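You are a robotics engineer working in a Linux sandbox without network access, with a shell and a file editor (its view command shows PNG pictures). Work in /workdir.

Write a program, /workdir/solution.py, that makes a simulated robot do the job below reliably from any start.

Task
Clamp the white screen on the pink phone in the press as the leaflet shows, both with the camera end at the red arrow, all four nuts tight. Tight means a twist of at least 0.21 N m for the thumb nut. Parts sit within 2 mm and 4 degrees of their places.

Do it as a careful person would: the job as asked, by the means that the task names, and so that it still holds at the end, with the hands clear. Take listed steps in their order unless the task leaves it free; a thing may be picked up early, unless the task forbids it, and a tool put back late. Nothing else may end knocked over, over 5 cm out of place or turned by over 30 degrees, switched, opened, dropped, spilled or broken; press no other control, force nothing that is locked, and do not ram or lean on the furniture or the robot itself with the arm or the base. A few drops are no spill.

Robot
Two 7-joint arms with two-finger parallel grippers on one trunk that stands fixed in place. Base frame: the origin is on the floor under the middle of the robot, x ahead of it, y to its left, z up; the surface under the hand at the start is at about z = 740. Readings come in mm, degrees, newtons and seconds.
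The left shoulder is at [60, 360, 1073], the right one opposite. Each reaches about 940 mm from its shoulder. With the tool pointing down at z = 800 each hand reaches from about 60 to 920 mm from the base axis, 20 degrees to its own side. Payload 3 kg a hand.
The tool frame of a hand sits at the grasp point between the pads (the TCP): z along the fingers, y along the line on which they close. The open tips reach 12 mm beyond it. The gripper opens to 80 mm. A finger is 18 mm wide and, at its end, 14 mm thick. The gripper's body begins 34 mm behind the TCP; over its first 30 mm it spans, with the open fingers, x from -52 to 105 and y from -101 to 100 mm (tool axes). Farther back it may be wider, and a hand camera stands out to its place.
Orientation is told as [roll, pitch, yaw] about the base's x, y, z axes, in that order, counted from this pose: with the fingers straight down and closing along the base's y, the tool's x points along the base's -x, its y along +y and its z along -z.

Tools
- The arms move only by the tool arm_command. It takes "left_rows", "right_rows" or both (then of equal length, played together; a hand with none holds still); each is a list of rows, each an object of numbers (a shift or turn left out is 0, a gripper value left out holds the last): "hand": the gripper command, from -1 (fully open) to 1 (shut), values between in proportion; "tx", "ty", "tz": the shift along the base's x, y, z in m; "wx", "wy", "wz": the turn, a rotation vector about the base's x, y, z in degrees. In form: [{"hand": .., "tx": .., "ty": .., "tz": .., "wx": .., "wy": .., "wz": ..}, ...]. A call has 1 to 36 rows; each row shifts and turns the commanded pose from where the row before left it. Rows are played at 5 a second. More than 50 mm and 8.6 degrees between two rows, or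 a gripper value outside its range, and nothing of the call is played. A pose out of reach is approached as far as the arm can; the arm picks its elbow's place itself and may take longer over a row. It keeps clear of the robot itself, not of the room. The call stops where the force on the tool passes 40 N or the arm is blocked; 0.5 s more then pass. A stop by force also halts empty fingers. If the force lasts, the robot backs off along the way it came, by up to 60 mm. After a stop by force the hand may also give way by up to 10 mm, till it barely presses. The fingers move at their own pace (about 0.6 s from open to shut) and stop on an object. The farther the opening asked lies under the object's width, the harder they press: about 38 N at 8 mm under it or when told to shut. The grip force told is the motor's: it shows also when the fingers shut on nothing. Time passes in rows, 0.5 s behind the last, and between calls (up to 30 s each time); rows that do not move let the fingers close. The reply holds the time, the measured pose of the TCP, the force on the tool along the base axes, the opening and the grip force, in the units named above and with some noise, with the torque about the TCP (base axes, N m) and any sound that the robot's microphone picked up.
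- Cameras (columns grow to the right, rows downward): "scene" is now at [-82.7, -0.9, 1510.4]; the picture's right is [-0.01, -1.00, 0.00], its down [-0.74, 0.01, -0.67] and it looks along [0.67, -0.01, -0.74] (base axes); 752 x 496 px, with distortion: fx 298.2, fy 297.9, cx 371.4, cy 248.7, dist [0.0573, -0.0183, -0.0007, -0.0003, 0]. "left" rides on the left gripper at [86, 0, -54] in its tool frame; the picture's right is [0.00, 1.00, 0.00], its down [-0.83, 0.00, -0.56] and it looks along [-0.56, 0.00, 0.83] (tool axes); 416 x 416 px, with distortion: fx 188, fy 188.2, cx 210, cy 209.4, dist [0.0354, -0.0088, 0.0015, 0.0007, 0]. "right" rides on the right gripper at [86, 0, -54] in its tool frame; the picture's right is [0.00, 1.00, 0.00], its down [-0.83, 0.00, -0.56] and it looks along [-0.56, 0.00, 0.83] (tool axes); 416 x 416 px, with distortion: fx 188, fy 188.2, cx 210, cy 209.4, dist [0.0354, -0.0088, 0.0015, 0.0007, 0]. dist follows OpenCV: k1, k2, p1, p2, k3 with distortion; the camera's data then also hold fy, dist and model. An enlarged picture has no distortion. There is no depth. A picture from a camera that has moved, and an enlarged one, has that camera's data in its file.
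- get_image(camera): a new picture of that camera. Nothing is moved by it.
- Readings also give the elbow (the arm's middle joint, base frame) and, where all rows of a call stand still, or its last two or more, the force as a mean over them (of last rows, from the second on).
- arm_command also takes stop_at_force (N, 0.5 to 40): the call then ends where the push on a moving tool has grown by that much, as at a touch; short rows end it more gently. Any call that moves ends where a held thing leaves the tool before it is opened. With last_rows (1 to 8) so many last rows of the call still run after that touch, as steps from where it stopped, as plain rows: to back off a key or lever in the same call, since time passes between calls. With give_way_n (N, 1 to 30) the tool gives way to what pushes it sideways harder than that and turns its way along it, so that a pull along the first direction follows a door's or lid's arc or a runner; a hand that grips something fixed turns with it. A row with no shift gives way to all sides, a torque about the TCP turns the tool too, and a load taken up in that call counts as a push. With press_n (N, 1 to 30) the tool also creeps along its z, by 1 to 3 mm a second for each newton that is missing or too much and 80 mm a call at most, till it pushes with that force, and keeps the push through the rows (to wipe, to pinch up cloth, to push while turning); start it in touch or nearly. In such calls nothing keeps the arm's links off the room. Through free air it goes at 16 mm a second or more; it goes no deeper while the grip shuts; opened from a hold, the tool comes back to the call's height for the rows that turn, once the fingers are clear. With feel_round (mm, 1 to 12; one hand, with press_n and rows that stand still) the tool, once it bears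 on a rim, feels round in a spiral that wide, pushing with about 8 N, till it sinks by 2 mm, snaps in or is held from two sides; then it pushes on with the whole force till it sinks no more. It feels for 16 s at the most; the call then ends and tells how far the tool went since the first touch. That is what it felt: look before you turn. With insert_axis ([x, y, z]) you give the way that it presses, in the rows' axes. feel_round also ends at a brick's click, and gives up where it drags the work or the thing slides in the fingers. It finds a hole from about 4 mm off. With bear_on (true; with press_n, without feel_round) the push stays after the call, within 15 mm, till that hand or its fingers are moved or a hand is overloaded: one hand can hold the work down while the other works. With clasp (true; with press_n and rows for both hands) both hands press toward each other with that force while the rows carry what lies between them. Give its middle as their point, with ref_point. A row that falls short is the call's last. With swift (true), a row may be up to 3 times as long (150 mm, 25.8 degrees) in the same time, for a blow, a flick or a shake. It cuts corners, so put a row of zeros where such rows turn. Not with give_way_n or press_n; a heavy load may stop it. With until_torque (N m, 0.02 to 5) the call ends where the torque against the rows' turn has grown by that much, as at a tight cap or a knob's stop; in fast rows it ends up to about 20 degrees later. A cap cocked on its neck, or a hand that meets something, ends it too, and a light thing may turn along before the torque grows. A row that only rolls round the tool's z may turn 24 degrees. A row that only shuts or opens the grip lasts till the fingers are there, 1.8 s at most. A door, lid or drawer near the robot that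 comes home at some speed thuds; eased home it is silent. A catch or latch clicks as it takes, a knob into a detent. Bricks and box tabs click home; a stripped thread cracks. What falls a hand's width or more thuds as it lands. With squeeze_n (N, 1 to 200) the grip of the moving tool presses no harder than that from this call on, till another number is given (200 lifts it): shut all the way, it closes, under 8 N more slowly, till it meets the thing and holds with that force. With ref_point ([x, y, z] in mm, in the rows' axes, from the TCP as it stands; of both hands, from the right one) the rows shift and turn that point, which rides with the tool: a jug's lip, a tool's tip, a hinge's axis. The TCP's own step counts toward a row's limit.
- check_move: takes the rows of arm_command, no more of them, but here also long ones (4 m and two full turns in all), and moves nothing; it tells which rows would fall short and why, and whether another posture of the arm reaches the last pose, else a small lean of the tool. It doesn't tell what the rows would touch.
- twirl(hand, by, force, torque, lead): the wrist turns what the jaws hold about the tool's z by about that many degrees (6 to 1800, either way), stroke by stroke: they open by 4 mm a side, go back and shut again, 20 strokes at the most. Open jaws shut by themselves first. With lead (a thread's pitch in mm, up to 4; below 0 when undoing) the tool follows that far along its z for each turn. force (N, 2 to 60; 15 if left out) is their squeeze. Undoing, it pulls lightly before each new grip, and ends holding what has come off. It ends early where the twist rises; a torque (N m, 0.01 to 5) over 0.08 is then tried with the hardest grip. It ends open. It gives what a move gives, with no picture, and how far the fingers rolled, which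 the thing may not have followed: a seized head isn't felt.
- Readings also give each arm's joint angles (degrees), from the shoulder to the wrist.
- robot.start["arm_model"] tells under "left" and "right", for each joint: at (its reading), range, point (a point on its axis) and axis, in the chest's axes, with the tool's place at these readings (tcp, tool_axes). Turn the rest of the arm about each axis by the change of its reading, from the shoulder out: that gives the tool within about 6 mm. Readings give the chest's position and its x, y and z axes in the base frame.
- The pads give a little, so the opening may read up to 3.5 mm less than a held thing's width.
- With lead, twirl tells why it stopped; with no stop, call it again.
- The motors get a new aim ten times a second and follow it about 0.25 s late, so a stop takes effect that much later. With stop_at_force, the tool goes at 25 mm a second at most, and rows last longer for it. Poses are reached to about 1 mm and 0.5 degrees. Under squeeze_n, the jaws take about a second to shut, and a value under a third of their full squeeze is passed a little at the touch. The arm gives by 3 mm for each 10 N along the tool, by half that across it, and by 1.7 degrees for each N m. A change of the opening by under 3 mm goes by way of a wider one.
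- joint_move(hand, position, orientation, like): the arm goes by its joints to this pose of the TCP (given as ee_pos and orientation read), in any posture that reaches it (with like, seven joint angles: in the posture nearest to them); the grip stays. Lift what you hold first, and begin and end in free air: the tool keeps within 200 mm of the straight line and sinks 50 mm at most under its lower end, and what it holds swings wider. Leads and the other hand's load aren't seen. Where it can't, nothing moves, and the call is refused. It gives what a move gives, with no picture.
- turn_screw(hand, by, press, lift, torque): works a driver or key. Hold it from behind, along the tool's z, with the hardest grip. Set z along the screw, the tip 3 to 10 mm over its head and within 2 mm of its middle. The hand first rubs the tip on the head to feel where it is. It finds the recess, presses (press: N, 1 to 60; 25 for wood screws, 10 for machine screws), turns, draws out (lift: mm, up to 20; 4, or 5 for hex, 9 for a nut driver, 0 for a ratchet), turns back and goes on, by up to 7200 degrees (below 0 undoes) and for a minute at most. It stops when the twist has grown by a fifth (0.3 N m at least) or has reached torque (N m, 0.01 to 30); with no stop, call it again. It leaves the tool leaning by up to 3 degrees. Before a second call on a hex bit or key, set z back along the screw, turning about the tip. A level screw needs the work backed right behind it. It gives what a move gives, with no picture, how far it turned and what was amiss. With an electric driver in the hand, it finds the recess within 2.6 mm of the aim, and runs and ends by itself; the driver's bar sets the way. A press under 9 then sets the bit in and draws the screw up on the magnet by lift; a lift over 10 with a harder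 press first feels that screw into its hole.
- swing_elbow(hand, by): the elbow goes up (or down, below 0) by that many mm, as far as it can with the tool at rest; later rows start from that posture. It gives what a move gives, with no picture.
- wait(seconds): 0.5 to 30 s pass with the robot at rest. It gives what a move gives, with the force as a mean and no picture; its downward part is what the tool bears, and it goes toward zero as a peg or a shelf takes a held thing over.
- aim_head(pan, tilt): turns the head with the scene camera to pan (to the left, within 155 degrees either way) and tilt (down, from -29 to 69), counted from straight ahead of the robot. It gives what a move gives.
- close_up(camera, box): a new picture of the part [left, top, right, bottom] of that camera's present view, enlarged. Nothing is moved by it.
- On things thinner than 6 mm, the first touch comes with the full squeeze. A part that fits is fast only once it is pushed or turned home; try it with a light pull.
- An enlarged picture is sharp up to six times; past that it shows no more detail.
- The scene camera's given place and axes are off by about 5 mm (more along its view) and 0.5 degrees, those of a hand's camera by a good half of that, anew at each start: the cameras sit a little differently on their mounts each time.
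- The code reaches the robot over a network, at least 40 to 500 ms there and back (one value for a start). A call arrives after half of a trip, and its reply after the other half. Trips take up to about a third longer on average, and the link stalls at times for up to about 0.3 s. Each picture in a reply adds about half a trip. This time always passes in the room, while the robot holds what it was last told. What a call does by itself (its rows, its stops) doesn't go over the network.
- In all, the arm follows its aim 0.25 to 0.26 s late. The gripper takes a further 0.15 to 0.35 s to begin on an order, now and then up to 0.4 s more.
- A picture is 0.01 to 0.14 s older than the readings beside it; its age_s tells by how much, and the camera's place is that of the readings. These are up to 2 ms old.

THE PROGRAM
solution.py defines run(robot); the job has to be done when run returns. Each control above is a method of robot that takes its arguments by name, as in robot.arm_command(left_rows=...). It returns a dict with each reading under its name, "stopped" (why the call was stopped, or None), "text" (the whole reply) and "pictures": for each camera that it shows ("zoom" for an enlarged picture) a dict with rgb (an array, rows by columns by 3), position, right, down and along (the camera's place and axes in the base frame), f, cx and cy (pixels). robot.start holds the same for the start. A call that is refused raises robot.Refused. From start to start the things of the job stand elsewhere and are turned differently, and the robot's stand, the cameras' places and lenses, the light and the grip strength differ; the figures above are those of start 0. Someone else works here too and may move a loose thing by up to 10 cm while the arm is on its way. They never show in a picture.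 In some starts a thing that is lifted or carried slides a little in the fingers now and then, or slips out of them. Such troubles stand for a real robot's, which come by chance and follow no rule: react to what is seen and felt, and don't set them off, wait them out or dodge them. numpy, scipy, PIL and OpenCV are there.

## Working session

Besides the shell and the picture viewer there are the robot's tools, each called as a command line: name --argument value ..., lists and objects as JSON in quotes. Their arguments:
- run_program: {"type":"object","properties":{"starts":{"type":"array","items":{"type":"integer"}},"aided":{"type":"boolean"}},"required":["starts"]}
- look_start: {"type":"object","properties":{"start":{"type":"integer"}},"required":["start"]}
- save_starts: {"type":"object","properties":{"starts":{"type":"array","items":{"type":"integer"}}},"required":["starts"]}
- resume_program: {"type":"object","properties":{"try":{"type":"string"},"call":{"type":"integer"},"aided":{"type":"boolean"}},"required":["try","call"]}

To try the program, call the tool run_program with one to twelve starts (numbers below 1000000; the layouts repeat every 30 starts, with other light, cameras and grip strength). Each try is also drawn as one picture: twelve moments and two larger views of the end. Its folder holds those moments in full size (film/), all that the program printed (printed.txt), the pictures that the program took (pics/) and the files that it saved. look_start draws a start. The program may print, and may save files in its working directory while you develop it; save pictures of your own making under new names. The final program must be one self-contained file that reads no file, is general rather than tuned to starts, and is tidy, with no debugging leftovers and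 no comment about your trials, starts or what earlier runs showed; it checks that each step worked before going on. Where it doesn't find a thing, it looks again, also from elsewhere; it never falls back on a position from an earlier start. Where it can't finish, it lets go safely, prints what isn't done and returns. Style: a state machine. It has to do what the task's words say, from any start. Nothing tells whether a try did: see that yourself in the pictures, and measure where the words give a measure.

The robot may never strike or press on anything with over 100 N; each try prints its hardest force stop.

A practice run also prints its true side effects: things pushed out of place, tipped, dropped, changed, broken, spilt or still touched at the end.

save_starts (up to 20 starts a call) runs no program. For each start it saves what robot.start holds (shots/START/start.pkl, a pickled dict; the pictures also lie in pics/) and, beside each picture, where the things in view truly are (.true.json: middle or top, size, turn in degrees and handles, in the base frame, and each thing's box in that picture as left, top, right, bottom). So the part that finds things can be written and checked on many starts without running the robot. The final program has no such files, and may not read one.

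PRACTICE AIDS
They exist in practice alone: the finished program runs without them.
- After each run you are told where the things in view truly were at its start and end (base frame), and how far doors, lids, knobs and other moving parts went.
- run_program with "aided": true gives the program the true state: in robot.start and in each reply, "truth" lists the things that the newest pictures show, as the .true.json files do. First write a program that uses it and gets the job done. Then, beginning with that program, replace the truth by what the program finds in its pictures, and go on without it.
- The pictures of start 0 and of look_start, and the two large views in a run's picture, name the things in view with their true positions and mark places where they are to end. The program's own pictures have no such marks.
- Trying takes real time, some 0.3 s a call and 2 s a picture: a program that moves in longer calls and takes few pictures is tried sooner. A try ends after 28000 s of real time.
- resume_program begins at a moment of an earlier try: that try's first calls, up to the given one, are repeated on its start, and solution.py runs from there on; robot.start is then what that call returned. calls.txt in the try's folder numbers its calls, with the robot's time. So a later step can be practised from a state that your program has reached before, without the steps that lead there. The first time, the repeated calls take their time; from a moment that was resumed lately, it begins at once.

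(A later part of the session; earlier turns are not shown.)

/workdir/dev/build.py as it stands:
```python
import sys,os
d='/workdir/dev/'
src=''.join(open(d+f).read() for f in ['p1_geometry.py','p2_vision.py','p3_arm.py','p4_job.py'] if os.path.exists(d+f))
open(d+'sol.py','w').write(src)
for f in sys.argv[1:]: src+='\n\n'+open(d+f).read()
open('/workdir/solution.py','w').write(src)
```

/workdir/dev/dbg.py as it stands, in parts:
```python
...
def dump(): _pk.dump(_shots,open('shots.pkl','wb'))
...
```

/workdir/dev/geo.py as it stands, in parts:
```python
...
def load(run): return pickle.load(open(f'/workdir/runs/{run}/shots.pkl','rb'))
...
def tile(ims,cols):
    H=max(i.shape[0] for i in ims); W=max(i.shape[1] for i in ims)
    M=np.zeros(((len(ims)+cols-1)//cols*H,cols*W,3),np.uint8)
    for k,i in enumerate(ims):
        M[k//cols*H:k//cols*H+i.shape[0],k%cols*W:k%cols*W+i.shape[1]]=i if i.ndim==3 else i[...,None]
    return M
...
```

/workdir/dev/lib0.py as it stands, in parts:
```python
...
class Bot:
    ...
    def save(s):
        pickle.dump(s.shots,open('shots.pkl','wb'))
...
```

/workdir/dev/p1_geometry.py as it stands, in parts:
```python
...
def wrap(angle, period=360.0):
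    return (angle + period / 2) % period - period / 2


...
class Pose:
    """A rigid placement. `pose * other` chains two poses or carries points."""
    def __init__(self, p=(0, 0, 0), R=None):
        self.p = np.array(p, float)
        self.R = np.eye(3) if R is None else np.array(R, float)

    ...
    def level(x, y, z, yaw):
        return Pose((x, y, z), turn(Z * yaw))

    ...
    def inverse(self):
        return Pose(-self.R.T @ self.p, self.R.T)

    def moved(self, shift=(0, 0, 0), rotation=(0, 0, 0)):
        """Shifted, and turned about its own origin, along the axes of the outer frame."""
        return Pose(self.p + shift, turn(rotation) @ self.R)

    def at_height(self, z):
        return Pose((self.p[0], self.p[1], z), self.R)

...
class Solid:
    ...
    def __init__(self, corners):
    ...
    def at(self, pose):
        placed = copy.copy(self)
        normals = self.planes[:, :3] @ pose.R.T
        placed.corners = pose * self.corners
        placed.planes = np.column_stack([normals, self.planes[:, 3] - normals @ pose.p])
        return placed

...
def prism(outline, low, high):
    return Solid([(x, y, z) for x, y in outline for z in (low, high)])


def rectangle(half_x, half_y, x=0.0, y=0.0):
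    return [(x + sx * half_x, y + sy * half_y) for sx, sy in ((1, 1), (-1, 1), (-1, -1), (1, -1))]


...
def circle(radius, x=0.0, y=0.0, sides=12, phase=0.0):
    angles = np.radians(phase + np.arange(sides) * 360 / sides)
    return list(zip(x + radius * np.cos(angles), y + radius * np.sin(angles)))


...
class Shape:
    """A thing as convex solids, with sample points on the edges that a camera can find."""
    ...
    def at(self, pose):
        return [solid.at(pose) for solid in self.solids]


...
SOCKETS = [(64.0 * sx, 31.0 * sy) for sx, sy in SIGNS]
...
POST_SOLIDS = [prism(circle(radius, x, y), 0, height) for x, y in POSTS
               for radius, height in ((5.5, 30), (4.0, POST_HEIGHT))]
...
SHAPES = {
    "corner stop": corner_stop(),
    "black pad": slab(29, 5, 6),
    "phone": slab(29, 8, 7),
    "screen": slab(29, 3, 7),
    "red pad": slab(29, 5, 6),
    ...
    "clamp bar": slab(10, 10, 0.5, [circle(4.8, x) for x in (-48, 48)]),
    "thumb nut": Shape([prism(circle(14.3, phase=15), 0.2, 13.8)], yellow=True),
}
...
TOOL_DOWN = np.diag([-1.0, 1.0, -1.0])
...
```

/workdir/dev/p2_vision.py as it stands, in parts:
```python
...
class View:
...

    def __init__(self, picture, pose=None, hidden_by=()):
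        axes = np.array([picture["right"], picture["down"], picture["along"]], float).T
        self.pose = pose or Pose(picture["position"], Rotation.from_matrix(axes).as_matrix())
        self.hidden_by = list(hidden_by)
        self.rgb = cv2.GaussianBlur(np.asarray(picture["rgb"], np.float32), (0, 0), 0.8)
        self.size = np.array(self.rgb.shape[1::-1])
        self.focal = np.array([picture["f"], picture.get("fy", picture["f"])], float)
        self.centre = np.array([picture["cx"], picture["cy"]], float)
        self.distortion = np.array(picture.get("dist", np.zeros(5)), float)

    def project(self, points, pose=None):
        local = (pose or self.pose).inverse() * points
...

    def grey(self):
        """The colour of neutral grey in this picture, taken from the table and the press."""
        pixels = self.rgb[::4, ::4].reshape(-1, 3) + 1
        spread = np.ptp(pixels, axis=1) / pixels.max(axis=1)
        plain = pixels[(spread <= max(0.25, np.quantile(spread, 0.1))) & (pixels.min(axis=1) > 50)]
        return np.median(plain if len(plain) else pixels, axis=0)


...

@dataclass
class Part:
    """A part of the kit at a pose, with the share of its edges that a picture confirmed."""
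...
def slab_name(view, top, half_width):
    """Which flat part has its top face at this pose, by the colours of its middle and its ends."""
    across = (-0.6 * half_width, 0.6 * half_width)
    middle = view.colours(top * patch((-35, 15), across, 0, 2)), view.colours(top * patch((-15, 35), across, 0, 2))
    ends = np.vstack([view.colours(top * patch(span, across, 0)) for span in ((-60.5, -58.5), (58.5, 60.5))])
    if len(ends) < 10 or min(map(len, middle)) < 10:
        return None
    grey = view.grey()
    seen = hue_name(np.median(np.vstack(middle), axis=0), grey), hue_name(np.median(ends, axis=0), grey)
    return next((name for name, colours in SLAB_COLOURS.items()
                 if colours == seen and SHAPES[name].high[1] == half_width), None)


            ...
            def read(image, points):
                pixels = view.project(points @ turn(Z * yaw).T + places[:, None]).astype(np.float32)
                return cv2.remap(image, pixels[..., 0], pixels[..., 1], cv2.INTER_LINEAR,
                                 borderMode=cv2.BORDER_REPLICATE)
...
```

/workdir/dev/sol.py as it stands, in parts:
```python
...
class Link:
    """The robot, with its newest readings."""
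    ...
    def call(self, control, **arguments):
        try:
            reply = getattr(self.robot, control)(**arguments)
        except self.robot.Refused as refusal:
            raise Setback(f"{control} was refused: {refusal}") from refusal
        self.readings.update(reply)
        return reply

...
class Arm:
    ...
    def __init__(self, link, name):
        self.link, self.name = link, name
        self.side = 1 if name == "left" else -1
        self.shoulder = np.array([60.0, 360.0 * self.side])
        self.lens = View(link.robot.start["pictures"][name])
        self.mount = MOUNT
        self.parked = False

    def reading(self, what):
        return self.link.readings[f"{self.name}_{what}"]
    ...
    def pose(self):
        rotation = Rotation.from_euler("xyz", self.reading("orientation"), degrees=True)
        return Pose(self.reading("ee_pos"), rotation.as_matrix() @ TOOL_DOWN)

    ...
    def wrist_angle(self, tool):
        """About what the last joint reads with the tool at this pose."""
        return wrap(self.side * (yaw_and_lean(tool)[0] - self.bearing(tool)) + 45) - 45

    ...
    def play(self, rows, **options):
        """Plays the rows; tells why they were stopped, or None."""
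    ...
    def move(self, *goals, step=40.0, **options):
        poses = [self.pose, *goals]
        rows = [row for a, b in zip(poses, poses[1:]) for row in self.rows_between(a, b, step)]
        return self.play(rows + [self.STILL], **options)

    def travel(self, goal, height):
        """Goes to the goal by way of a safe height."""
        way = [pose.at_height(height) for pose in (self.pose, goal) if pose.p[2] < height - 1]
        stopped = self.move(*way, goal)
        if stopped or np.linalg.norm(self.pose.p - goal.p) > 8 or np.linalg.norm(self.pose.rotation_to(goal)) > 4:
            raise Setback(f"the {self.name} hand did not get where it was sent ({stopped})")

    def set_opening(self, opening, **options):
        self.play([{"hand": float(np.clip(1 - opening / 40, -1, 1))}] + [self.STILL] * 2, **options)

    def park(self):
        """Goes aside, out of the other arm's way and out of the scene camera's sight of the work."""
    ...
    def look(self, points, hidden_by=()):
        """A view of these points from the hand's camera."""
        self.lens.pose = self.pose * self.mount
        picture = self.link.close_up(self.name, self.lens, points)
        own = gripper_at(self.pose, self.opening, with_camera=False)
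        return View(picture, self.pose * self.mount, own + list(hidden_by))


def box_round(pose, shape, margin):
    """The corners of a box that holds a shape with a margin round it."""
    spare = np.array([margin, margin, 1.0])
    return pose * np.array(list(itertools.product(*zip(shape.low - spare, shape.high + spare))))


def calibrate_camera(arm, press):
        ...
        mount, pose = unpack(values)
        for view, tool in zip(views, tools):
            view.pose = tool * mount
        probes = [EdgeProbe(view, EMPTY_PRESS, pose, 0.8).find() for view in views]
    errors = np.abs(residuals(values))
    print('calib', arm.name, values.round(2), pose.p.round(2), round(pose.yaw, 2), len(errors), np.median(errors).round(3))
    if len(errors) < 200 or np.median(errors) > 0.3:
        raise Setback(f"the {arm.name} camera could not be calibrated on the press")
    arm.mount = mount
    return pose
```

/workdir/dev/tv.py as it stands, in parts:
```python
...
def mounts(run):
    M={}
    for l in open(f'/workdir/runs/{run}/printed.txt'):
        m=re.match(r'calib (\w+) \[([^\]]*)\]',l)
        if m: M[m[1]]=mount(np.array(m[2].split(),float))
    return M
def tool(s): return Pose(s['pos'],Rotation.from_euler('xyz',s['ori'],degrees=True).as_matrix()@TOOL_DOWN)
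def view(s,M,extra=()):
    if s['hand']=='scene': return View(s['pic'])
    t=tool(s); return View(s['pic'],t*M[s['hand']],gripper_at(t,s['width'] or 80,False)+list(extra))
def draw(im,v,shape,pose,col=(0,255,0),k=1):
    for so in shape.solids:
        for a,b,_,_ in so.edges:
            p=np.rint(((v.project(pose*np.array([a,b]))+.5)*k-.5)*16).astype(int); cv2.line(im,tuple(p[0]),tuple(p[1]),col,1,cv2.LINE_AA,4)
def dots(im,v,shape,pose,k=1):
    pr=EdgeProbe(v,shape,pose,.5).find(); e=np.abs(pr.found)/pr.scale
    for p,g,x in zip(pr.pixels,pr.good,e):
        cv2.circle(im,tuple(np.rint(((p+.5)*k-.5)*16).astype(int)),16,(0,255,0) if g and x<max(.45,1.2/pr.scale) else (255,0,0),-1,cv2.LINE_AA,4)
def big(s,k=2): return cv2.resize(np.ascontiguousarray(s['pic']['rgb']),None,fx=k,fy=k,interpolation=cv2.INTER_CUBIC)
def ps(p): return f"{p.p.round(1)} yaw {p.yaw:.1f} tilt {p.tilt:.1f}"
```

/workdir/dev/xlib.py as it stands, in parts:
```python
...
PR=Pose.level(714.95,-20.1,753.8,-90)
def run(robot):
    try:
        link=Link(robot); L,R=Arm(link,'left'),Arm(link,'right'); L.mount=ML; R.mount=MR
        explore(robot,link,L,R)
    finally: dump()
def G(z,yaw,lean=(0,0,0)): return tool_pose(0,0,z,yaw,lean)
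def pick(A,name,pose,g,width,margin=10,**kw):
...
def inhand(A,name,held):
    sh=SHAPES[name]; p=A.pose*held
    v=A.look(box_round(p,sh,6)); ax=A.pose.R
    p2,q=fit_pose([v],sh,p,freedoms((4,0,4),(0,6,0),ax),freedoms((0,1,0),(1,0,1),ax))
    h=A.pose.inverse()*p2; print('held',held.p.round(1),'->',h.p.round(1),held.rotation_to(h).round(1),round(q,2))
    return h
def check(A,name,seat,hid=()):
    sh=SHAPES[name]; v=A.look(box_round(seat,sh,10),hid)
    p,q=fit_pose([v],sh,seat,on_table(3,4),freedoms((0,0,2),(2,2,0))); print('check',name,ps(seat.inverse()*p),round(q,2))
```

run_program --starts '[0]' --aided true

```text
start 0: the program crashed; ended at 53 s after 34 calls; force stops 0; side effects: sp stop1 is still touched; picture: runs/010_start0/film.png
truly, at the start (base frame, mm): corner stop middle [532.0, 54.0, 755.0], turned 84.0 degrees; corner stop middle [551.0, -94.0, 755.0], turned -130.0 degrees; corner stop middle [461.0, 97.0, 755.0], turned 145.0 degrees; corner stop middle [512.0, 1.0, 755.0], turned 175.0 degrees; black rubber pad middle [540.0, 185.0, 757.0], turned -90.0 degrees; pink phone body middle [640.0, 185.0, 759.0], turned -90.0 degrees; white phone screen middle [740.0, 185.0, 756.0], turned -90.0 degrees; red rubber pad middle [559.0, -220.0, 757.0], turned -91.0 degrees; pressure plate middle [654.0, -221.0, 760.0], turned -91.0 degrees; clamp bar middle [729.0, -222.0, 760.0], turned -91.0 degrees; clamp bar middle [784.0, -222.0, 760.0], turned -91.0 degrees; thumb nut middle [603.0, 73.0, 747.0], turned 0.0 degrees; thumb nut middle [561.0, -33.0, 747.0], turned 164.0 degrees; thumb nut middle [482.0, -101.0, 747.0], turned 77.0 degrees; thumb nut middle [604.0, -89.0, 747.0], turned -59.0 degrees; phone parts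 board middle [640.0, 185.0, 747.0], turned -90.0 degrees
truly, at the end (base frame, mm): corner stop middle [746.0, 44.0, 764.0], turned 1.0 degrees; corner stop middle [734.0, -84.0, 846.0], turned -92.0 degrees; corner stop middle [461.0, 97.0, 755.0], turned 145.0 degrees; corner stop middle [512.0, 1.0, 755.0], turned 175.0 degrees; black rubber pad middle [540.0, 185.0, 757.0], turned -90.0 degrees; pink phone body middle [640.0, 185.0, 759.0], turned -90.0 degrees; white phone screen middle [740.0, 185.0, 756.0], turned -90.0 degrees; red rubber pad middle [559.0, -220.0, 757.0], turned -91.0 degrees; pressure plate middle [654.0, -221.0, 760.0], turned -91.0 degrees; clamp bar middle [729.0, -222.0, 760.0], turned -91.0 degrees; clamp bar middle [784.0, -222.0, 760.0], turned -91.0 degrees; thumb nut middle [603.0, 73.0, 747.0], turned 0.0 degrees; thumb nut middle [561.0, -33.0, 747.0], turned 164.0 degrees; thumb nut middle [482.0, -101.0, 747.0], turned 77.0 degrees; thumb nut middle [604.0, -89.0, 747.0], turned -59.0 degrees; press base middle [715.0, -20.0, 775.0], turned -90.0 degrees
hand): it sank and bears again, or is held from two sides; the commanded pose is now the measured one ['the left tool went since the first touch: [-0.7, 1.0, -4.6]', 'stopped in row 10 (left hand): it sank and bears again, or is held from two sides; the commanded pose is now the measured one']
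seated [-0.3  0.4  0.6] yaw 0.1 tilt 0.5
   arm_c l  35.9 [746.5, 44.1, 777.3] [-1.0, -0.1, -88.6] F [-0.3, 0.3, -0.4] Tz -0.01 w 28.5 0.0 j7 -53.4  
   arm_c l  37.1 [746.4, 45.0, 792.8] [-1.0, -0.1, -88.6] F [0.4, 0.1, -0.7] Tz -0.02 w 28.5 0.1 j7 -53.4  
   arm_c l  38.2 [747.0, 45.1, 856.0] [-0.9, -0.1, -88.6] F [0.4, -0.3, -0.8] Tz -0.02 w 28.5 0.1 j7 -53.9  
  [shot 4]
check corner stop [ 0.2 -1.6  1.3] yaw 0.8 tilt 3.4 0.9
   arm_c l  40.2 [746.9, 45.0, 855.7] [-0.9, -0.1, -88.6] F [-0.3, -0.5, -1.1] Tz 0.02 w 30.5 0.1 j7 -53.9  
   arm_c l  42.8 [550.5, -94.8, 854.2] [0.0, 0.0, -130.0] F [-0.7, 1.8, 1.1] Tz -0.01 w 30.5 0.0 j7 -69.0  
  [shot 5]
corner stop seen [551. -94. 740.] yaw -130.5 tilt 0.0 0.84
   arm_c l  44.3 [550.8, -94.3, 792.3] [0.0, 0.0, -130.5] F [0.2, 0.5, -0.1] Tz 0.0 w 30.5 0.1 j7 -67.9  
   arm_c l {'stop_at_force': 8} 46.1 [550.7, -93.6, 769.7] [0.0, 0.0, -130.5] F [-0.5, 0.3, 0.2] Tz 0.01 w 30.5 0.1 j7 -67.4  
   arm_c l  47.7 [550.7, -93.6, 769.7] [0.0, 0.0, -130.5] F [0.3, -0.6, 0.1] Tz 0.03 w 19.4 37.8 j7 -67.4  
   arm_c l  48.7 [550.7, -93.6, 769.7] [0.0, 0.0, -130.5] F [0.9, -0.1, 0.6] Tz -0.01 w 19.4 38.1 j7 -67.4  
   arm_c l  49.8 [550.8, -93.8, 779.3] [0.0, 0.0, -130.5] F [0.2, -0.2, 0.4] Tz -0.02 w 19.4 38.0 j7 -67.6  
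   arm_c l  51.2 [550.5, -93.8, 861.9] [0.0, -0.1, -130.5] F [-0.5, 0.4, -1.9] Tz -0.02 w 19.4 38.2 j7 -69.4  
   arm_c l  53.2 [733.6, -83.8, 860.1] [0.1, 0.2, -92.7] F [-0.8, 0.2, -0.4] Tz 0.01 w 19.4 38.2 j7 -55.1  
Traceback (most recent call last):
  File "solution.py", line 938, in run
    explore(robot,link,L,R)
    ~~~~~~~^^^^^^^^^^^^^^^^
  File "solution.py", line 981, in explore
    L.travel((seats[i]*held.inverse()).at_height(860),860)
    ~~~~~~~~^^^^^^^^^^^^^^^^^^^^^^^^^^^^^^^^^^^^^^^^^^^^^^
  File "solution.py", line 832, in travel
    raise Setback(f"the {self.name} hand did not get where it was sent ({stopped})")
<run_path>.Setback: the left hand did not get where it was sent (None)
```

```bash
cd /workdir/dev; grep -E "^(held|corner|check|seated)" ../runs/010_start0/printed.txt; cat > /tmp/b.py <<'E'
import sys; sys.path.insert(0,'/workdir/dev')
from tv import *
S=geo.load('010_start0'); M=mounts('009_start0')
ims=[]
v=view(S[0],M); im=big(S[0],1.3); ims.append(im.copy()); draw(im,v,SHAPES['thumb nut'],Pose.level(561,-33,740,164),k=1.3); ims.append(im)
v=view(S[1],M); im=big(S[1],1.3); draw(im,v,SHAPES['black pad'],Pose.level(540,185,755,-90),k=1.3);
draw(im,v,Shape([prism(rectangle(75,150),0,5)]),Pose.level(640,185,740,-90),(255,0,0),k=1.3); ims.append(im)
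for i in (2,3,4): ims.append(big(S[i],1.3))
geo.save(geo.tile(ims,3))
E
python3 /tmp/b.py
```

```text
corner stop seen [532.   53.4 740.7] yaw 83.5 tilt 0.0 1.0
held [-0.4 -0.4 28.4] -> [ 0.2 -0.4 28. ] [-0.2  0.6  1.3] 0.96
seated [-0.3  0.4  0.6] yaw 0.1 tilt 0.5
check corner stop [ 0.2 -1.6  1.3] yaw 0.8 tilt 3.4 0.9
corner stop seen [551. -94. 740.] yaw -130.5 tilt 0.0 0.84
```

View /workdir/pics/m.png

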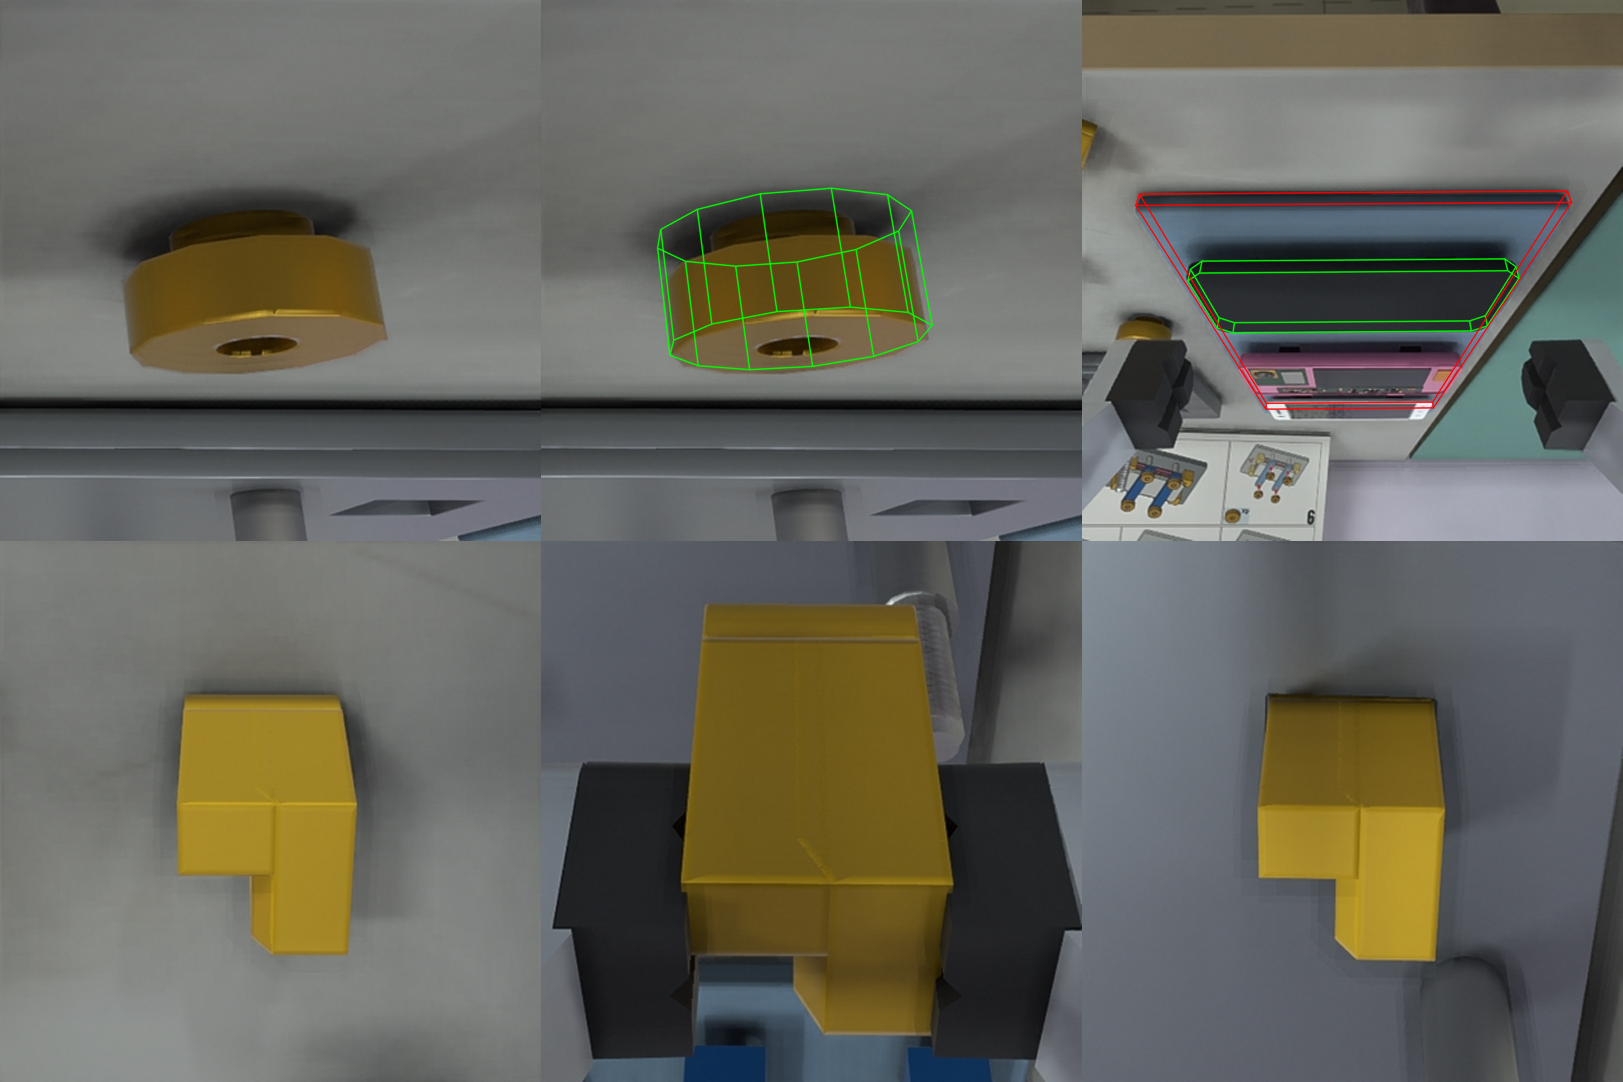

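```bash
cd /workdir/dev
python3 - <<'E'
s=open('p1_geometry.py').read()
s=s.replace('''Shape([prism(circle(14.3, phase=15), 0.2, 13.8)], yellow=True)''','''Shape([prism(circle(14, phase=15), 5, 14), prism(circle(8), 0, 5)], yellow=True)''')
open('p1_geometry.py','w').write(s)
s=open('p2_vision.py').read()
s=s.replace('''    def __init__(self, picture, pose=None, hidden_by=()):''','''    def __init__(self, picture, pose=None, hidden_by=(), grey=None):''')
s=s.replace('''        self.distortion = np.array(picture.get("dist", np.zeros(5)), float)
''','''        self.distortion = np.array(picture.get("dist", np.zeros(5)), float)
        self.grey = self.commonest_grey() if grey is None else grey
''')
s=s.replace("def grey(self):","def commonest_grey(self):").replace("view.grey()","view.grey")
s=s.replace("@dataclass\nclass Part","@dataclass(eq=False)\nclass Part")
open('p2_vision.py','w').write(s)
s=open('p3_arm.py').read()
s=s.replace("own + list(hidden_by))","own + list(hidden_by), self.grey)")
s=s.replace("        self.parked = False\n\n    def reading","        self.grey = None\n        self.parked = False\n\n    def reading")
s=s.replace("    arm.mount = mount\n","    arm.mount, arm.grey = mount, np.median([view.grey for view in views], axis=0)\n")
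open('p3_arm.py','w').write(s)
E
cat > x3.py <<'E'
def explore(robot,link,L,R):
    seats=[PR*Pose.level(x,y,-5,90*i) for i,(x,y) in enumerate(SOCKETS)]
    R.park()
    todo=[(L,(532,54,84),1),(L,(512,1,175),2),(R,(551,-94,-130),0),(R,(461,97,145),3)]
    for A,(x,y,yaw),i in todo:
        (R if A is L else L).park()
        g=G(29,-90*A.side-seats[i].yaw); print('wrist',A.wrist_angle(Pose.level(x,y,740,yaw)*g))
        held=pick(A,'corner stop',Pose.level(x,y,740,yaw),g,20)
        A.travel((seats[i]*held.inverse()).at_height(860),860)
        held=inhand(A,'corner stop',held)
        t=seats[i]*held.inverse()
        A.move(t.moved((0,0,22))); A.move(t.moved((0,0,8)),step=5)
        A.play([A.STILL]*10,press_n=8,feel_round=4)
        print('seated',ps(seats[i].inverse()*A.pose*held))
        A.set_opening(28); A.move(A.pose.moved((0,0,15)),step=8); A.move(A.pose.at_height(855))
        check(A,'corner stop',seats[i],[s.at(PR) for s in POST_SOLIDS])
    hid=[s.at(PR) for s in POST_SOLIDS]+[s for p in seats for s in SHAPES['corner stop'].at(p)]
    z=0
    for A,name,(x,y,yaw) in [(L,'black pad',(540,185,-90)),(L,'phone',(640,185,-90)),(L,'screen',(740,185,-90)),(R,'red pad',(559,-220,-91)),(R,'pressure plate',(654,-221,-91))]:
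        (R if A is L else L).park()
        seat=PR*Pose((0,0,z)); z+=SHAPES[name].high[2]
        held=pick(A,name,Pose.level(x,y,755,yaw),G(12.4,0 if A is L else 180),58)
        A.travel((seat*held.inverse()).at_height(860),860)
        held=inhand(A,name,held)
        t=seat*held.inverse(); rim=26-(seat.p[2]-PR.p[2])
        A.move(t.moved((0,0,rim+18))); A.move(t.moved((0,0,rim+3)),step=5,stop_at_force=8)
        print('above',ps(seat.inverse()*A.pose*held))
        A.move(t.moved((0,0,-1)),step=2,stop_at_force=8)
        print('seated',ps(seat.inverse()*A.pose*held))
        A.set_opening(66); A.move(A.pose.moved((0,0,rim+5)),step=8); A.move(A.pose.at_height(860))
        check(A,name,seat,hid)
E
python3 - <<'E'
import sys; sys.path.insert(0,'.')
import subprocess; subprocess.run('python3 build.py dbg.py xlib.py x3.py',shell=True)
from sol import *
for side,(x,y,yaw) in [(1,(532,54,84)),(1,(512,1,175)),(-1,(551,-94,-130)),(-1,(461,97,145))]:
    b=math.degrees(math.atan2(y-360*side,x-60))
    print([round(wrap(side*(yaw-90*side-(-90+90*i)-b)+45)-45) for i in range(4)])
E
```

```text
[117, 27, -63, -153]
[-147, 123, 33, -57]
[-22, 68, -202, -112]
[84, -186, -96, -6]
```

run_program --starts '[0]' --aided true

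```text
start 0: the program ran to its end; ended at 268 s after 170 calls; force stops 0; side effects: none; picture: runs/011_start0/film.png
truly, at the start (base frame, mm): corner stop middle [532.0, 54.0, 755.0], turned 84.0 degrees; corner stop middle [551.0, -94.0, 755.0], turned -130.0 degrees; corner stop middle [461.0, 97.0, 755.0], turned 145.0 degrees; corner stop middle [512.0, 1.0, 755.0], turned 175.0 degrees; black rubber pad middle [540.0, 185.0, 757.0], turned -90.0 degrees; pink phone body middle [640.0, 185.0, 759.0], turned -90.0 degrees; white phone screen middle [740.0, 185.0, 756.0], turned -90.0 degrees; red rubber pad middle [559.0, -220.0, 757.0], turned -91.0 degrees; pressure plate middle [654.0, -221.0, 760.0], turned -91.0 degrees; clamp bar middle [729.0, -222.0, 760.0], turned -91.0 degrees; clamp bar middle [784.0, -222.0, 760.0], turned -91.0 degrees; thumb nut middle [603.0, 73.0, 747.0], turned 0.0 degrees; thumb nut middle [561.0, -33.0, 747.0], turned 164.0 degrees; thumb nut middle [482.0, -101.0, 747.0], turned 77.0 degrees; thumb nut middle [604.0, -89.0, 747.0], turned -59.0 degrees; phone parts board middle [640.0, 185.0, 747.0], turned -90.0 degrees
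truly, at the end (base frame, mm): corner stop middle [746.0, 44.0, 764.0], turned 0.0 degrees; corner stop middle [746.0, -84.0, 764.0], turned -90.0 degrees; corner stop middle [684.0, -84.0, 764.0], turned -180.0 degrees; corner stop middle [684.0, 44.0, 764.0], turned 90.0 degrees; black rubber pad middle [715.0, -20.0, 756.0], turned -90.0 degrees; pink phone body middle [714.0, -19.0, 763.0], turned -90.0 degrees; white phone screen middle [715.0, -20.0, 768.0], turned -90.0 degrees; red rubber pad middle [715.0, -21.0, 772.0], turned -90.0 degrees; pressure plate middle [715.0, -20.0, 779.0], turned -90.0 degrees; clamp bar middle [729.0, -222.0, 760.0], turned -91.0 degrees; clamp bar middle [784.0, -222.0, 760.0], turned -91.0 degrees; thumb nut middle [603.0, 73.0, 747.0], turned 0.0 degrees; thumb nut middle [561.0, -33.0, 747.0], turned 164.0 degrees; thumb nut middle [482.0, -101.0, 747.0], turned 77.0 degrees; thumb nut middle [604.0, -89.0, 747.0], turned -59.0 degrees; press base middle [715.0, -20.0, 775.0], turned -90.0 degrees
[0.0, -0.4, 90.0] F [0.2, -0.8, 2.2] Tz -0.03 w 56.7 38.2 j7 -61.6  
seated [ 0.4 -0.3 -0.8] yaw -0.1 tilt 0.2
   arm_c r  241.9 [714.9, -21.2, 781.4] [0.0, -0.4, 90.5] F [0.1, 0.2, -0.7] Tz -0.02 w 65.9 0.1 j7 -62.0  
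   arm_c r  243.1 [714.8, -21.0, 796.8] [0.0, -0.4, 90.5] F [0.1, 0.2, 0.6] Tz 0.01 w 65.9 0.0 j7 -62.0  
   arm_c r  244.3 [716.6, -20.6, 861.2] [0.0, -0.4, 90.5] F [0.9, 0.8, 0.0] Tz -0.01 w 65.9 0.0 j7 -62.8  
  [shot 23]
check red pad [ 0.9  0.  -0.5] yaw 0.3 tilt 0.8 0.93
   arm_c r  246.3 [716.6, -20.5, 860.8] [0.0, -0.4, 90.5] F [-0.4, 0.0, -0.1] Tz 0.03 w 67.5 0.1 j7 -62.9  
   arm_c r  248.5 [653.8, -221.3, 854.5] [0.2, 0.4, 88.9] F [-0.8, -0.9, 0.7] Tz -0.04 w 67.5 0.0 j7 -75.3  
  [shot 24]
pressure plate seen [ 653.7 -220.8  755. ] yaw -90.5 tilt 0.0 1.0
   arm_c r  250.0 [654.9, -221.0, 791.8] [0.1, -0.1, 89.4] F [0.0, 0.0, 0.3] Tz -0.03 w 67.5 0.1 j7 -76.0  
   arm_c r {'stop_at_force': 8} 251.7 [652.5, -222.1, 767.4] [0.1, -0.1, 89.4] F [0.9, -0.6, -1.2] Tz -0.02 w 67.5 0.0 j7 -76.0  
   arm_c r  253.3 [652.6, -222.1, 767.7] [-0.3, -0.1, 89.4] F [0.8, 0.9, -0.3] Tz 0.0 w 57.5 37.4 j7 -76.9  
   arm_c r  254.3 [652.7, -222.1, 767.7] [-0.3, -0.1, 89.4] F [0.0, 0.7, -0.3] Tz 0.04 w 57.5 37.5 j7 -76.9  
   arm_c r  255.5 [652.1, -221.9, 777.8] [-0.3, -0.1, 89.4] F [-0.5, 0.2, -1.7] Tz -0.04 w 57.5 38.3 j7 -76.8  
   arm_c r  256.8 [652.5, -222.6, 859.3] [-0.3, -0.1, 89.4] F [0.0, -0.3, -1.6] Tz 0.03 w 57.5 38.3 j7 -76.5  
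   arm_c r  259.0 [713.2, -19.3, 860.1] [-0.1, -0.1, 89.8] F [-0.3, -0.8, -1.4] Tz -0.01 w 57.5 38.5 j7 -61.0  
  [shot 25]
held [-1.3 -0.9 12.7] -> [-1.1  0.3 12.8] [-0.  -0.2  0.1] 0.81
   arm_c r  260.5 [715.6, -21.1, 811.7] [-0.4, 0.1, 90.3] F [0.3, -0.3, -2.0] Tz -0.02 w 57.5 38.3 j7 -62.1  
   arm_c r {'stop_at_force': 8} 262.1 [715.3, -21.6, 794.8] [-0.4, 0.1, 89.8] F [-0.2, 0.8, -1.9] Tz 0.02 w 57.5 38.0 j7 -61.6  
above [0.4 0.1 7.2] yaw -0.1 tilt 0.1
   arm_c r {'stop_at_force': 8} 263.8 [715.0, -21.4, 787.4] [-0.4, 0.0, 89.8] F [0.6, 1.6, -1.0] Tz 0.02 w 57.5 38.4 j7 -61.6  
seated [ 0.2 -0.2 -0.2] yaw -0.1 tilt 0.1
   arm_c r  265.2 [714.8, -21.5, 786.1] [-0.4, 0.0, 89.8] F [-0.1, 0.0, 0.4] Tz 0.0 w 65.9 0.1 j7 -61.6  
   arm_c r  266.4 [714.1, -21.8, 796.9] [-0.4, 0.0, 89.8] F [1.0, -0.2, -0.2] Tz 0.0 w 65.9 0.0 j7 -61.6  
   arm_c r  267.6 [714.1, -21.6, 860.4] [-0.4, 0.0, 89.8] F [0.4, 0.6, -0.5] Tz 0.01 w 65.9 0.1 j7 -61.5  
  [shot 26]
check pressure plate [ 0.2 -0.5 -1. ] yaw -0.0 tilt 0.2 0.96
```

```bash
cd /workdir/dev; grep -E "^(held|corner|check|seated|above|black|phone|screen|red|press)" ../runs/011_start0/printed.txt | cut -c1-90; grep -B1 -E "^seated" ../runs/011_start0/printed.txt | grep -o "F \[[^]]*\]" | tr '\n' ' '
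cat > x4.py <<'E'
def explore(robot,link,L,R):
    L.parked=True
    hid=[s.at(PR) for s in POST_SOLIDS]
    A=R; name='clamp bar'
    for (x,y,yaw),u,roll in [((729,-222,-91),-30,0),((784,-222,-91),30,15)]:
        seat=PR*Pose.level(u,0,31,90)
        P=Pose.level(x,y,755,yaw)
        g=G(13.5 if roll else 13,180,(-roll,0,0)); print(ps(P*g),(P*g).R[:,2])
        held=pick(A,name,P,g,20)
        held=G(13.5,180).inverse()
        A.travel((seat*held.inverse()).at_height(865),865)
        held=inhand(A,name,held)
        t=seat*held.inverse(); rim=24
        A.move(t.moved((0,0,rim+18))); A.move(t.moved((0,0,rim+3)),step=5,stop_at_force=8)
        print('above',ps(seat.inverse()*A.pose*held))
        A.move(t.moved((0,0,rim-5)),step=1,stop_at_force=5)
        print('entered',ps(seat.inverse()*A.pose*held))
        A.move(t.moved((0,0,-1)),step=3,stop_at_force=8)
        print('seated',ps(seat.inverse()*A.pose*held))
        A.set_opening(28); A.move(A.pose.moved((0,0,rim+5)),step=8); A.move(A.pose.at_height(865))
        check(A,name,seat,hid)
    name='thumb nut'
    seat=PR*Pose((30,-48,41))
    held=pick(A,name,Pose.level(604,-89,740,-59),G(14.5,120),27)
    seat=Pose.level(*seat.p,(A.pose*held).yaw)
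    A.travel((seat*held.inverse()).at_height(865),865)
    held=inhand(A,name,held)
    t=seat*held.inverse(); rim=14
    A.move(t.moved((0,0,rim+18))); A.move(t.moved((0,0,rim+3)),step=5,stop_at_force=8)
    A.look(box_round(A.pose*held,SHAPES[name],10))
    A.play([A.STILL]*10,press_n=5,feel_round=3)
    print('on',ps(seat.inverse()*A.pose*held))
    A.look(box_round(A.pose*held,SHAPES[name],10))
    r=link.call('twirl',hand='right',by=360,lead=1.25)
    print('tw',ps(seat.inverse()*A.pose*held))
    A.look(box_round(A.pose*held,SHAPES[name],10))
E
python3 build.py dbg.py xlib.py x4.py
```

```text
corner stop seen [531.9  53.6 740.3] yaw 83.5 tilt 0.0 0.99
held [ 0.7  1.1 29. ] -> [ 1.2 -0.6 28.5] [-0.1  0.7  1. ] 0.99
seated [-0.3  0.8  1.1] yaw -0.4 tilt 0.6
check corner stop [0.2 0.2 0.5] yaw 0.2 tilt 0.2 0.85
corner stop seen [5.120e+02 7.000e-01 7.402e+02] yaw 175.4 tilt 0.0 0.99
held [-0.  -1.4 28.8] -> [ 0.6  0.1 28. ] [-0.6  0.6 -0.9] 0.99
seated [0.7 0.2 1. ] yaw 1.2 tilt 1.3
check corner stop [0.2 0.2 0.5] yaw 0.2 tilt 0.2 0.86
corner stop seen [551.  -93.7 739.9] yaw -129.8 tilt 0.0 0.9
held [ 1.3 -0.1 28.3] -> [ 1.9  0.7 28.2] [-0.   0.3 -2. ] 0.97
seated [ 0.3 -0.5  0.4] yaw 0.9 tilt 1.1
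check corner stop [-0.7  0.1  0.1] yaw 0.1 tilt 0.3 0.86
corner stop seen [460.5  96.7 739.9] yaw 144.9 tilt 0.0 0.96
held [ 1.2  1.2 29.2] -> [ 1.6  0.3 29.1] [0.2 0.8 0.8] 0.93
seated [0.2 0.8 0.6] yaw -0.4 tilt 1.2
check corner stop [ 0.5 -0.2 -0.1] yaw 0.3 tilt 0.1 0.86
black pad seen [540.  185.3 755.6] yaw -90.0 tilt 0.0 0.81
held [ 0.8  0.7 12.8] -> [ 0.2  0.1 11.7] [-0.5 -2.1 -0.7] 0.68
above [ 0.1  0.2 29.7] yaw -0.0 tilt 0.1
seated [0.8 0.4 3. ] yaw 0.1 tilt 0.7
check black pad [0.4 0.2 0.2] yaw -0.6 tilt 0.4 0.85
phone seen [639.6 184.9 755.1] yaw -90.1 tilt 0.0 0.88
held [ 0.5  0.1 11.2] -> [-0.7  0.1 14.2] [-0.4 -1.7 -0.4] 0.86
above [-0.5  1.3 23. ] yaw -0.2 tilt 0.3
seated [ 0.2 -0.6 -0.2] yaw -0.1 tilt 0.2
check phone [-0.6 -0.8  0.4] yaw -0.2 tilt 0.4 1.0
screen seen [739.7 184.4 755. ] yaw -90.0 tilt 0.0 0.93
held [-1.2  0.4 13.5] -> [-2.   1.2 16.8] [ 0.7 -0.5  0. ] 0.87
above [ 0.5 -0.7 16.2] yaw 0.5 tilt 0.1
seated [ 0.6  0.1 -1.7] yaw 0.0 tilt 0.4
check screen [-0.4 -0.5  0. ] yaw -0.1 tilt 0.5 0.88
red pad seen [ 558.7 -219.7  754.6] yaw -90.4 tilt 0.0 0.95
held [-0.5 -0.3 12.8] -> [-0.6  0.3 13.1] [-0.1 -0.2 -0. ] 0.91
above [ 1.5  1.  12.1] yaw -0.0 tilt 0.3
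seated [ 0.4 -0.3 -0.8] yaw -0.1 tilt 0.2
check red pad [ 0.9  0.  -0.5] yaw 0.3 tilt 0.8 0.93
pressure plate seen [ 653.7 -220.8  755. ] yaw -90.5 tilt 0.0 1.0
held [-1.3 -0.9 12.7] -> [-1.1  0.3 12.8] [-0.  -0.2  0.1] 0.81
above [0.4 0.1 7.2] yaw -0.1 tilt 0.1
seated [ 0.2 -0.2 -0.2] yaw -0.1 tilt 0.1
check pressure plate [ 0.2 -0.5 -1. ] yaw -0.0 tilt 0.2 0.96
F [-0.8, 0.3, 0.9] F [0.3, -0.1, 0.9] F [-0.1, -1.6, 1.5] F [0.8, 0.7, 0.5] F [-0.5, 0.3, 0.3] F [1.5, -0.5, -1.1] F [1.0, 0.0, -1.0] F [0.2, -0.8, 2.2] F [0.6, 1.6, -1.0] 
```

resume_program --try "011_start0" --call 169 --aided true

```text
start 0: the program crashed; ended at 269 s after 0 calls; force stops 0; side effects: none; picture: runs/012_start0/film.png
truly, at the start (base frame, mm): corner stop middle [532.0, 54.0, 755.0], turned 84.0 degrees; corner stop middle [551.0, -94.0, 755.0], turned -130.0 degrees; corner stop middle [461.0, 97.0, 755.0], turned 145.0 degrees; corner stop middle [512.0, 1.0, 755.0], turned 175.0 degrees; black rubber pad middle [540.0, 185.0, 757.0], turned -90.0 degrees; pink phone body middle [640.0, 185.0, 759.0], turned -90.0 degrees; white phone screen middle [740.0, 185.0, 756.0], turned -90.0 degrees; red rubber pad middle [559.0, -220.0, 757.0], turned -91.0 degrees; pressure plate middle [654.0, -221.0, 760.0], turned -91.0 degrees; clamp bar middle [729.0, -222.0, 760.0], turned -91.0 degrees; clamp bar middle [784.0, -222.0, 760.0], turned -91.0 degrees; thumb nut middle [603.0, 73.0, 747.0], turned 0.0 degrees; thumb nut middle [561.0, -33.0, 747.0], turned 164.0 degrees; thumb nut middle [482.0, -101.0, 747.0], turned 77.0 degrees; thumb nut middle [604.0, -89.0, 747.0], turned -59.0 degrees; phone parts board middle [640.0, 185.0, 747.0], turned -90.0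 degrees
truly, at the end (base frame, mm): corner stop middle [746.0, 44.0, 764.0], turned 0.0 degrees; corner stop middle [746.0, -84.0, 764.0], turned -90.0 degrees; corner stop middle [684.0, -84.0, 764.0], turned -180.0 degrees; corner stop middle [684.0, 44.0, 765.0], turned 90.0 degrees; black rubber pad middle [715.0, -20.0, 756.0], turned -90.0 degrees; pink phone body middle [714.0, -19.0, 763.0], turned -90.0 degrees; white phone screen middle [715.0, -19.0, 768.0], turned -90.0 degrees; red rubber pad middle [715.0, -21.0, 772.0], turned -90.0 degrees; pressure plate middle [715.0, -20.0, 779.0], turned -90.0 degrees; clamp bar middle [729.0, -222.0, 760.0], turned -91.0 degrees; clamp bar middle [784.0, -222.0, 760.0], turned -91.0 degrees; thumb nut middle [603.0, 73.0, 747.0], turned 0.0 degrees; thumb nut middle [561.0, -33.0, 747.0], turned 164.0 degrees; thumb nut middle [482.0, -101.0, 747.0], turned 77.0 degrees; thumb nut middle [604.0, -89.0, 747.0], turned -59.0 degrees; press base middle [715.0, -20.0, 775.0], turned -90.0 degrees
Traceback (most recent call last):
  File "solution.py", line 939, in run
    link=Link(robot); L,R=Arm(link,'left'),Arm(link,'right'); L.mount=ML; R.mount=MR
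                          ~~~^^^^^^^^^^^^^
  File "solution.py", line 771, in __init__
    self.lens = View(link.robot.start["pictures"][name])
                     ~~~~~~~~~~~~~~~~~~~~~~~~~~~~^^^^^^
KeyError: 'left'
```

```bash
cd /workdir/dev; python3 - <<'E'
s=open('dbg.py').read()
s+='''
np.set_printoptions(suppress=True)
_linit=Link.__init__
def _init(self,robot):
    pics=robot.start.get('pictures') or {}
    if not all(c in pics for c in ('left','right','scene')):
        robot.start['pictures']={c:robot.get_image(camera=c)['pictures'][c] for c in ('left','right','scene')}
    _linit(self,robot)
Link.__init__=_init
'''
open('dbg.py','w').write(s)
E
python3 build.py dbg.py xlib.py x4.py
cat > /tmp/b.py <<'E'
import sys; sys.path.insert(0,'/workdir/dev')
from tv import *
S=geo.load('011_start0'); M=mounts('009_start0')
ims=[]
for i,name,p in ((13,'black pad',(0.8,.7,12.8)),(16,'phone',(.5,.1,11.2)),(19,'screen',(-1.2,.4,13.5)),(25,'pressure plate',(-1.3,0,12.7))):
    v=view(S[i],M); im=big(S[i],1.3); 
    pose=tool(S[i])*Pose(p,TOOL_DOWN)
    dots(im,v,SHAPES[name],pose,1.3); ims.append(im)
ims+= [big(S[i],1.3) for i in (17,20)]
geo.save(geo.tile(ims,3))
E
python3 /tmp/b.py
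```

```text
(no output)
```

resume_program --try "011_start0" --call 169 --aided true

```text
start 0: the program ran to its end; ended at 378 s after 59 calls; force stops 0; side effects: none; picture: runs/013_start0/film.png
truly, at the start (base frame, mm): corner stop middle [532.0, 54.0, 755.0], turned 84.0 degrees; corner stop middle [551.0, -94.0, 755.0], turned -130.0 degrees; corner stop middle [461.0, 97.0, 755.0], turned 145.0 degrees; corner stop middle [512.0, 1.0, 755.0], turned 175.0 degrees; black rubber pad middle [540.0, 185.0, 757.0], turned -90.0 degrees; pink phone body middle [640.0, 185.0, 759.0], turned -90.0 degrees; white phone screen middle [740.0, 185.0, 756.0], turned -90.0 degrees; red rubber pad middle [559.0, -220.0, 757.0], turned -91.0 degrees; pressure plate middle [654.0, -221.0, 760.0], turned -91.0 degrees; clamp bar middle [729.0, -222.0, 760.0], turned -91.0 degrees; clamp bar middle [784.0, -222.0, 760.0], turned -91.0 degrees; thumb nut middle [603.0, 73.0, 747.0], turned 0.0 degrees; thumb nut middle [561.0, -33.0, 747.0], turned 164.0 degrees; thumb nut middle [482.0, -101.0, 747.0], turned 77.0 degrees; thumb nut middle [604.0, -89.0, 747.0], turned -59.0 degrees; phone parts board middle [640.0, 185.0, 747.0], turned -90.0 degrees
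truly, at the end (base frame, mm): corner stop middle [746.0, 44.0, 764.0], turned 0.0 degrees; corner stop middle [746.0, -84.0, 764.0], turned -90.0 degrees; corner stop middle [683.0, -84.0, 764.0], turned -180.0 degrees; corner stop middle [684.0, 44.0, 764.0], turned 90.0 degrees; black rubber pad middle [715.0, -20.0, 756.0], turned -91.0 degrees; pink phone body middle [714.0, -19.0, 763.0], turned -90.0 degrees; white phone screen middle [715.0, -19.0, 768.0], turned -90.0 degrees; red rubber pad middle [715.0, -21.0, 772.0], turned -90.0 degrees; pressure plate middle [715.0, -21.0, 779.0], turned -90.0 degrees; clamp bar middle [716.0, 11.0, 790.0], turned 0.0 degrees; clamp bar middle [784.0, -222.0, 760.0], turned -91.0 degrees; thumb nut middle [603.0, 73.0, 747.0], turned 0.0 degrees; thumb nut middle [561.0, -33.0, 747.0], turned 164.0 degrees; thumb nut middle [482.0, -101.0, 747.0], turned 77.0 degrees; thumb nut middle [667.0, -50.0, 809.0], turned -64.0 degrees; press base middle [715.0, -20.0, 775.0], turned -90.0 degrees
22.4 [713.1, -50.2, 799.9] [-0.4, 0.1, 178.6] F [0.2, 1.6, 0.1] Tz 0.02 w 28.0 0.0 j7 -143.4  
   arm_c r  324.0 [713.7, -50.7, 828.1] [-0.4, 0.1, 178.6] F [-0.4, 0.5, 0.2] Tz -0.03 w 28.0 0.1 j7 -144.4  
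   arm_c r  325.0 [713.4, -50.1, 866.3] [-0.4, 0.2, 178.6] F [1.1, -0.9, -0.1] Tz 0.01 w 28.0 0.1 j7 -144.7  
  [shot 5]
check clamp bar [-2.2 -3.9  2.6] yaw 5.5 tilt 2.5 0.15
   arm_c r  326.8 [713.3, -50.2, 865.9] [-0.4, 0.1, 178.6] F [0.6, -0.3, -0.9] Tz -0.01 w 37.2 0.0 j7 -144.7  
   arm_c r  330.8 [603.6, -89.4, 853.9] [-0.1, 0.1, 61.2] F [-0.2, -0.1, 0.8] Tz 0.02 w 37.2 0.1 j7 -35.7  
  [shot 6]
thumb nut seen [604.8 -88.5 738.1] yaw -71.9 tilt 0.0 0.63
   arm_c r  332.2 [603.7, -90.8, 778.1] [0.0, -0.1, 48.1] F [0.1, -0.3, -0.4] Tz 0.02 w 37.2 0.1 j7 -24.6  
   arm_c r {'stop_at_force': 8} 334.0 [606.4, -85.9, 756.4] [0.0, -0.1, 48.1] F [0.1, -0.7, 0.3] Tz -0.04 w 37.2 0.0 j7 -24.4  
   arm_c r  335.8 [606.4, -85.9, 756.4] [0.0, -0.1, 48.1] F [0.7, -0.4, 0.1] Tz 0.0 w 25.0 38.4 j7 -24.4  
   arm_c r  336.8 [606.4, -85.9, 756.4] [0.0, -0.1, 48.1] F [-0.5, -0.2, 1.0] Tz 0.0 w 25.0 37.6 j7 -24.4  
   arm_c r  337.9 [605.5, -85.9, 766.5] [0.0, -0.1, 48.1] F [-0.6, 0.0, -0.3] Tz 0.01 w 25.0 38.1 j7 -24.3  
   arm_c r  339.3 [605.6, -86.1, 858.6] [0.0, -0.1, 48.1] F [-0.7, -0.3, -0.9] Tz -0.01 w 25.0 37.8 j7 -23.4  
   arm_c r  340.7 [668.1, -47.8, 865.1] [-0.1, -0.1, 48.2] F [-0.9, 0.3, -1.2] Tz -0.01 w 25.0 37.9 j7 -22.5  
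  [shot 7]
held [ 3.  -0.5 16.4] -> [ 4.   0.7 16.5] [0.2 1.1 0.5] 0.83
   arm_c r  341.9 [670.0, -46.2, 842.4] [0.2, -1.2, 48.2] F [0.5, -0.7, 0.1] Tz 0.02 w 25.0 37.8 j7 -23.1  
   arm_c r {'stop_at_force': 8} 343.3 [671.2, -48.8, 829.7] [0.2, -1.2, 48.7] F [1.0, 0.1, -0.5] Tz 0.02 w 25.0 38.7 j7 -23.9  
  [shot 8]
   arm_c r {'press_n': 5, 'feel_round': 3} 348.0 [669.4, -47.2, 819.3] [0.3, -1.2, 48.6] F [0.5, 1.1, 0.6] Tz -0.06 w 25.0 38.3 j7 -23.6 stopped in row 10 (right hand): it sank and bears again, or is held from two sides; the commanded pose is now the measured one ['the right tool went since the first touch: [-1.7, 1.6, -6.5]', 'stopped in row 10 (right hand): it sank and bears again, or is held from two sides; the commanded pose is now the measured one']
on [-0.8 -0.3  7.9] yaw 0.0 tilt 0.1
  [shot 9]
   twirl r {'by': 360, 'lead': 1.25} 377.4 [666.7, -50.3, 818.1] [0.4, -1.5, 48.5] F [0.2, -0.9, -0.1] Tz 0.01 w 40.5 0.0 j7 -19.9  ['fingers rolled: 360.0', 'strokes: 4']
tw [ 1.3 -3.8  6.7] yaw -0.1 tilt 0.3
  [shot 10]
```

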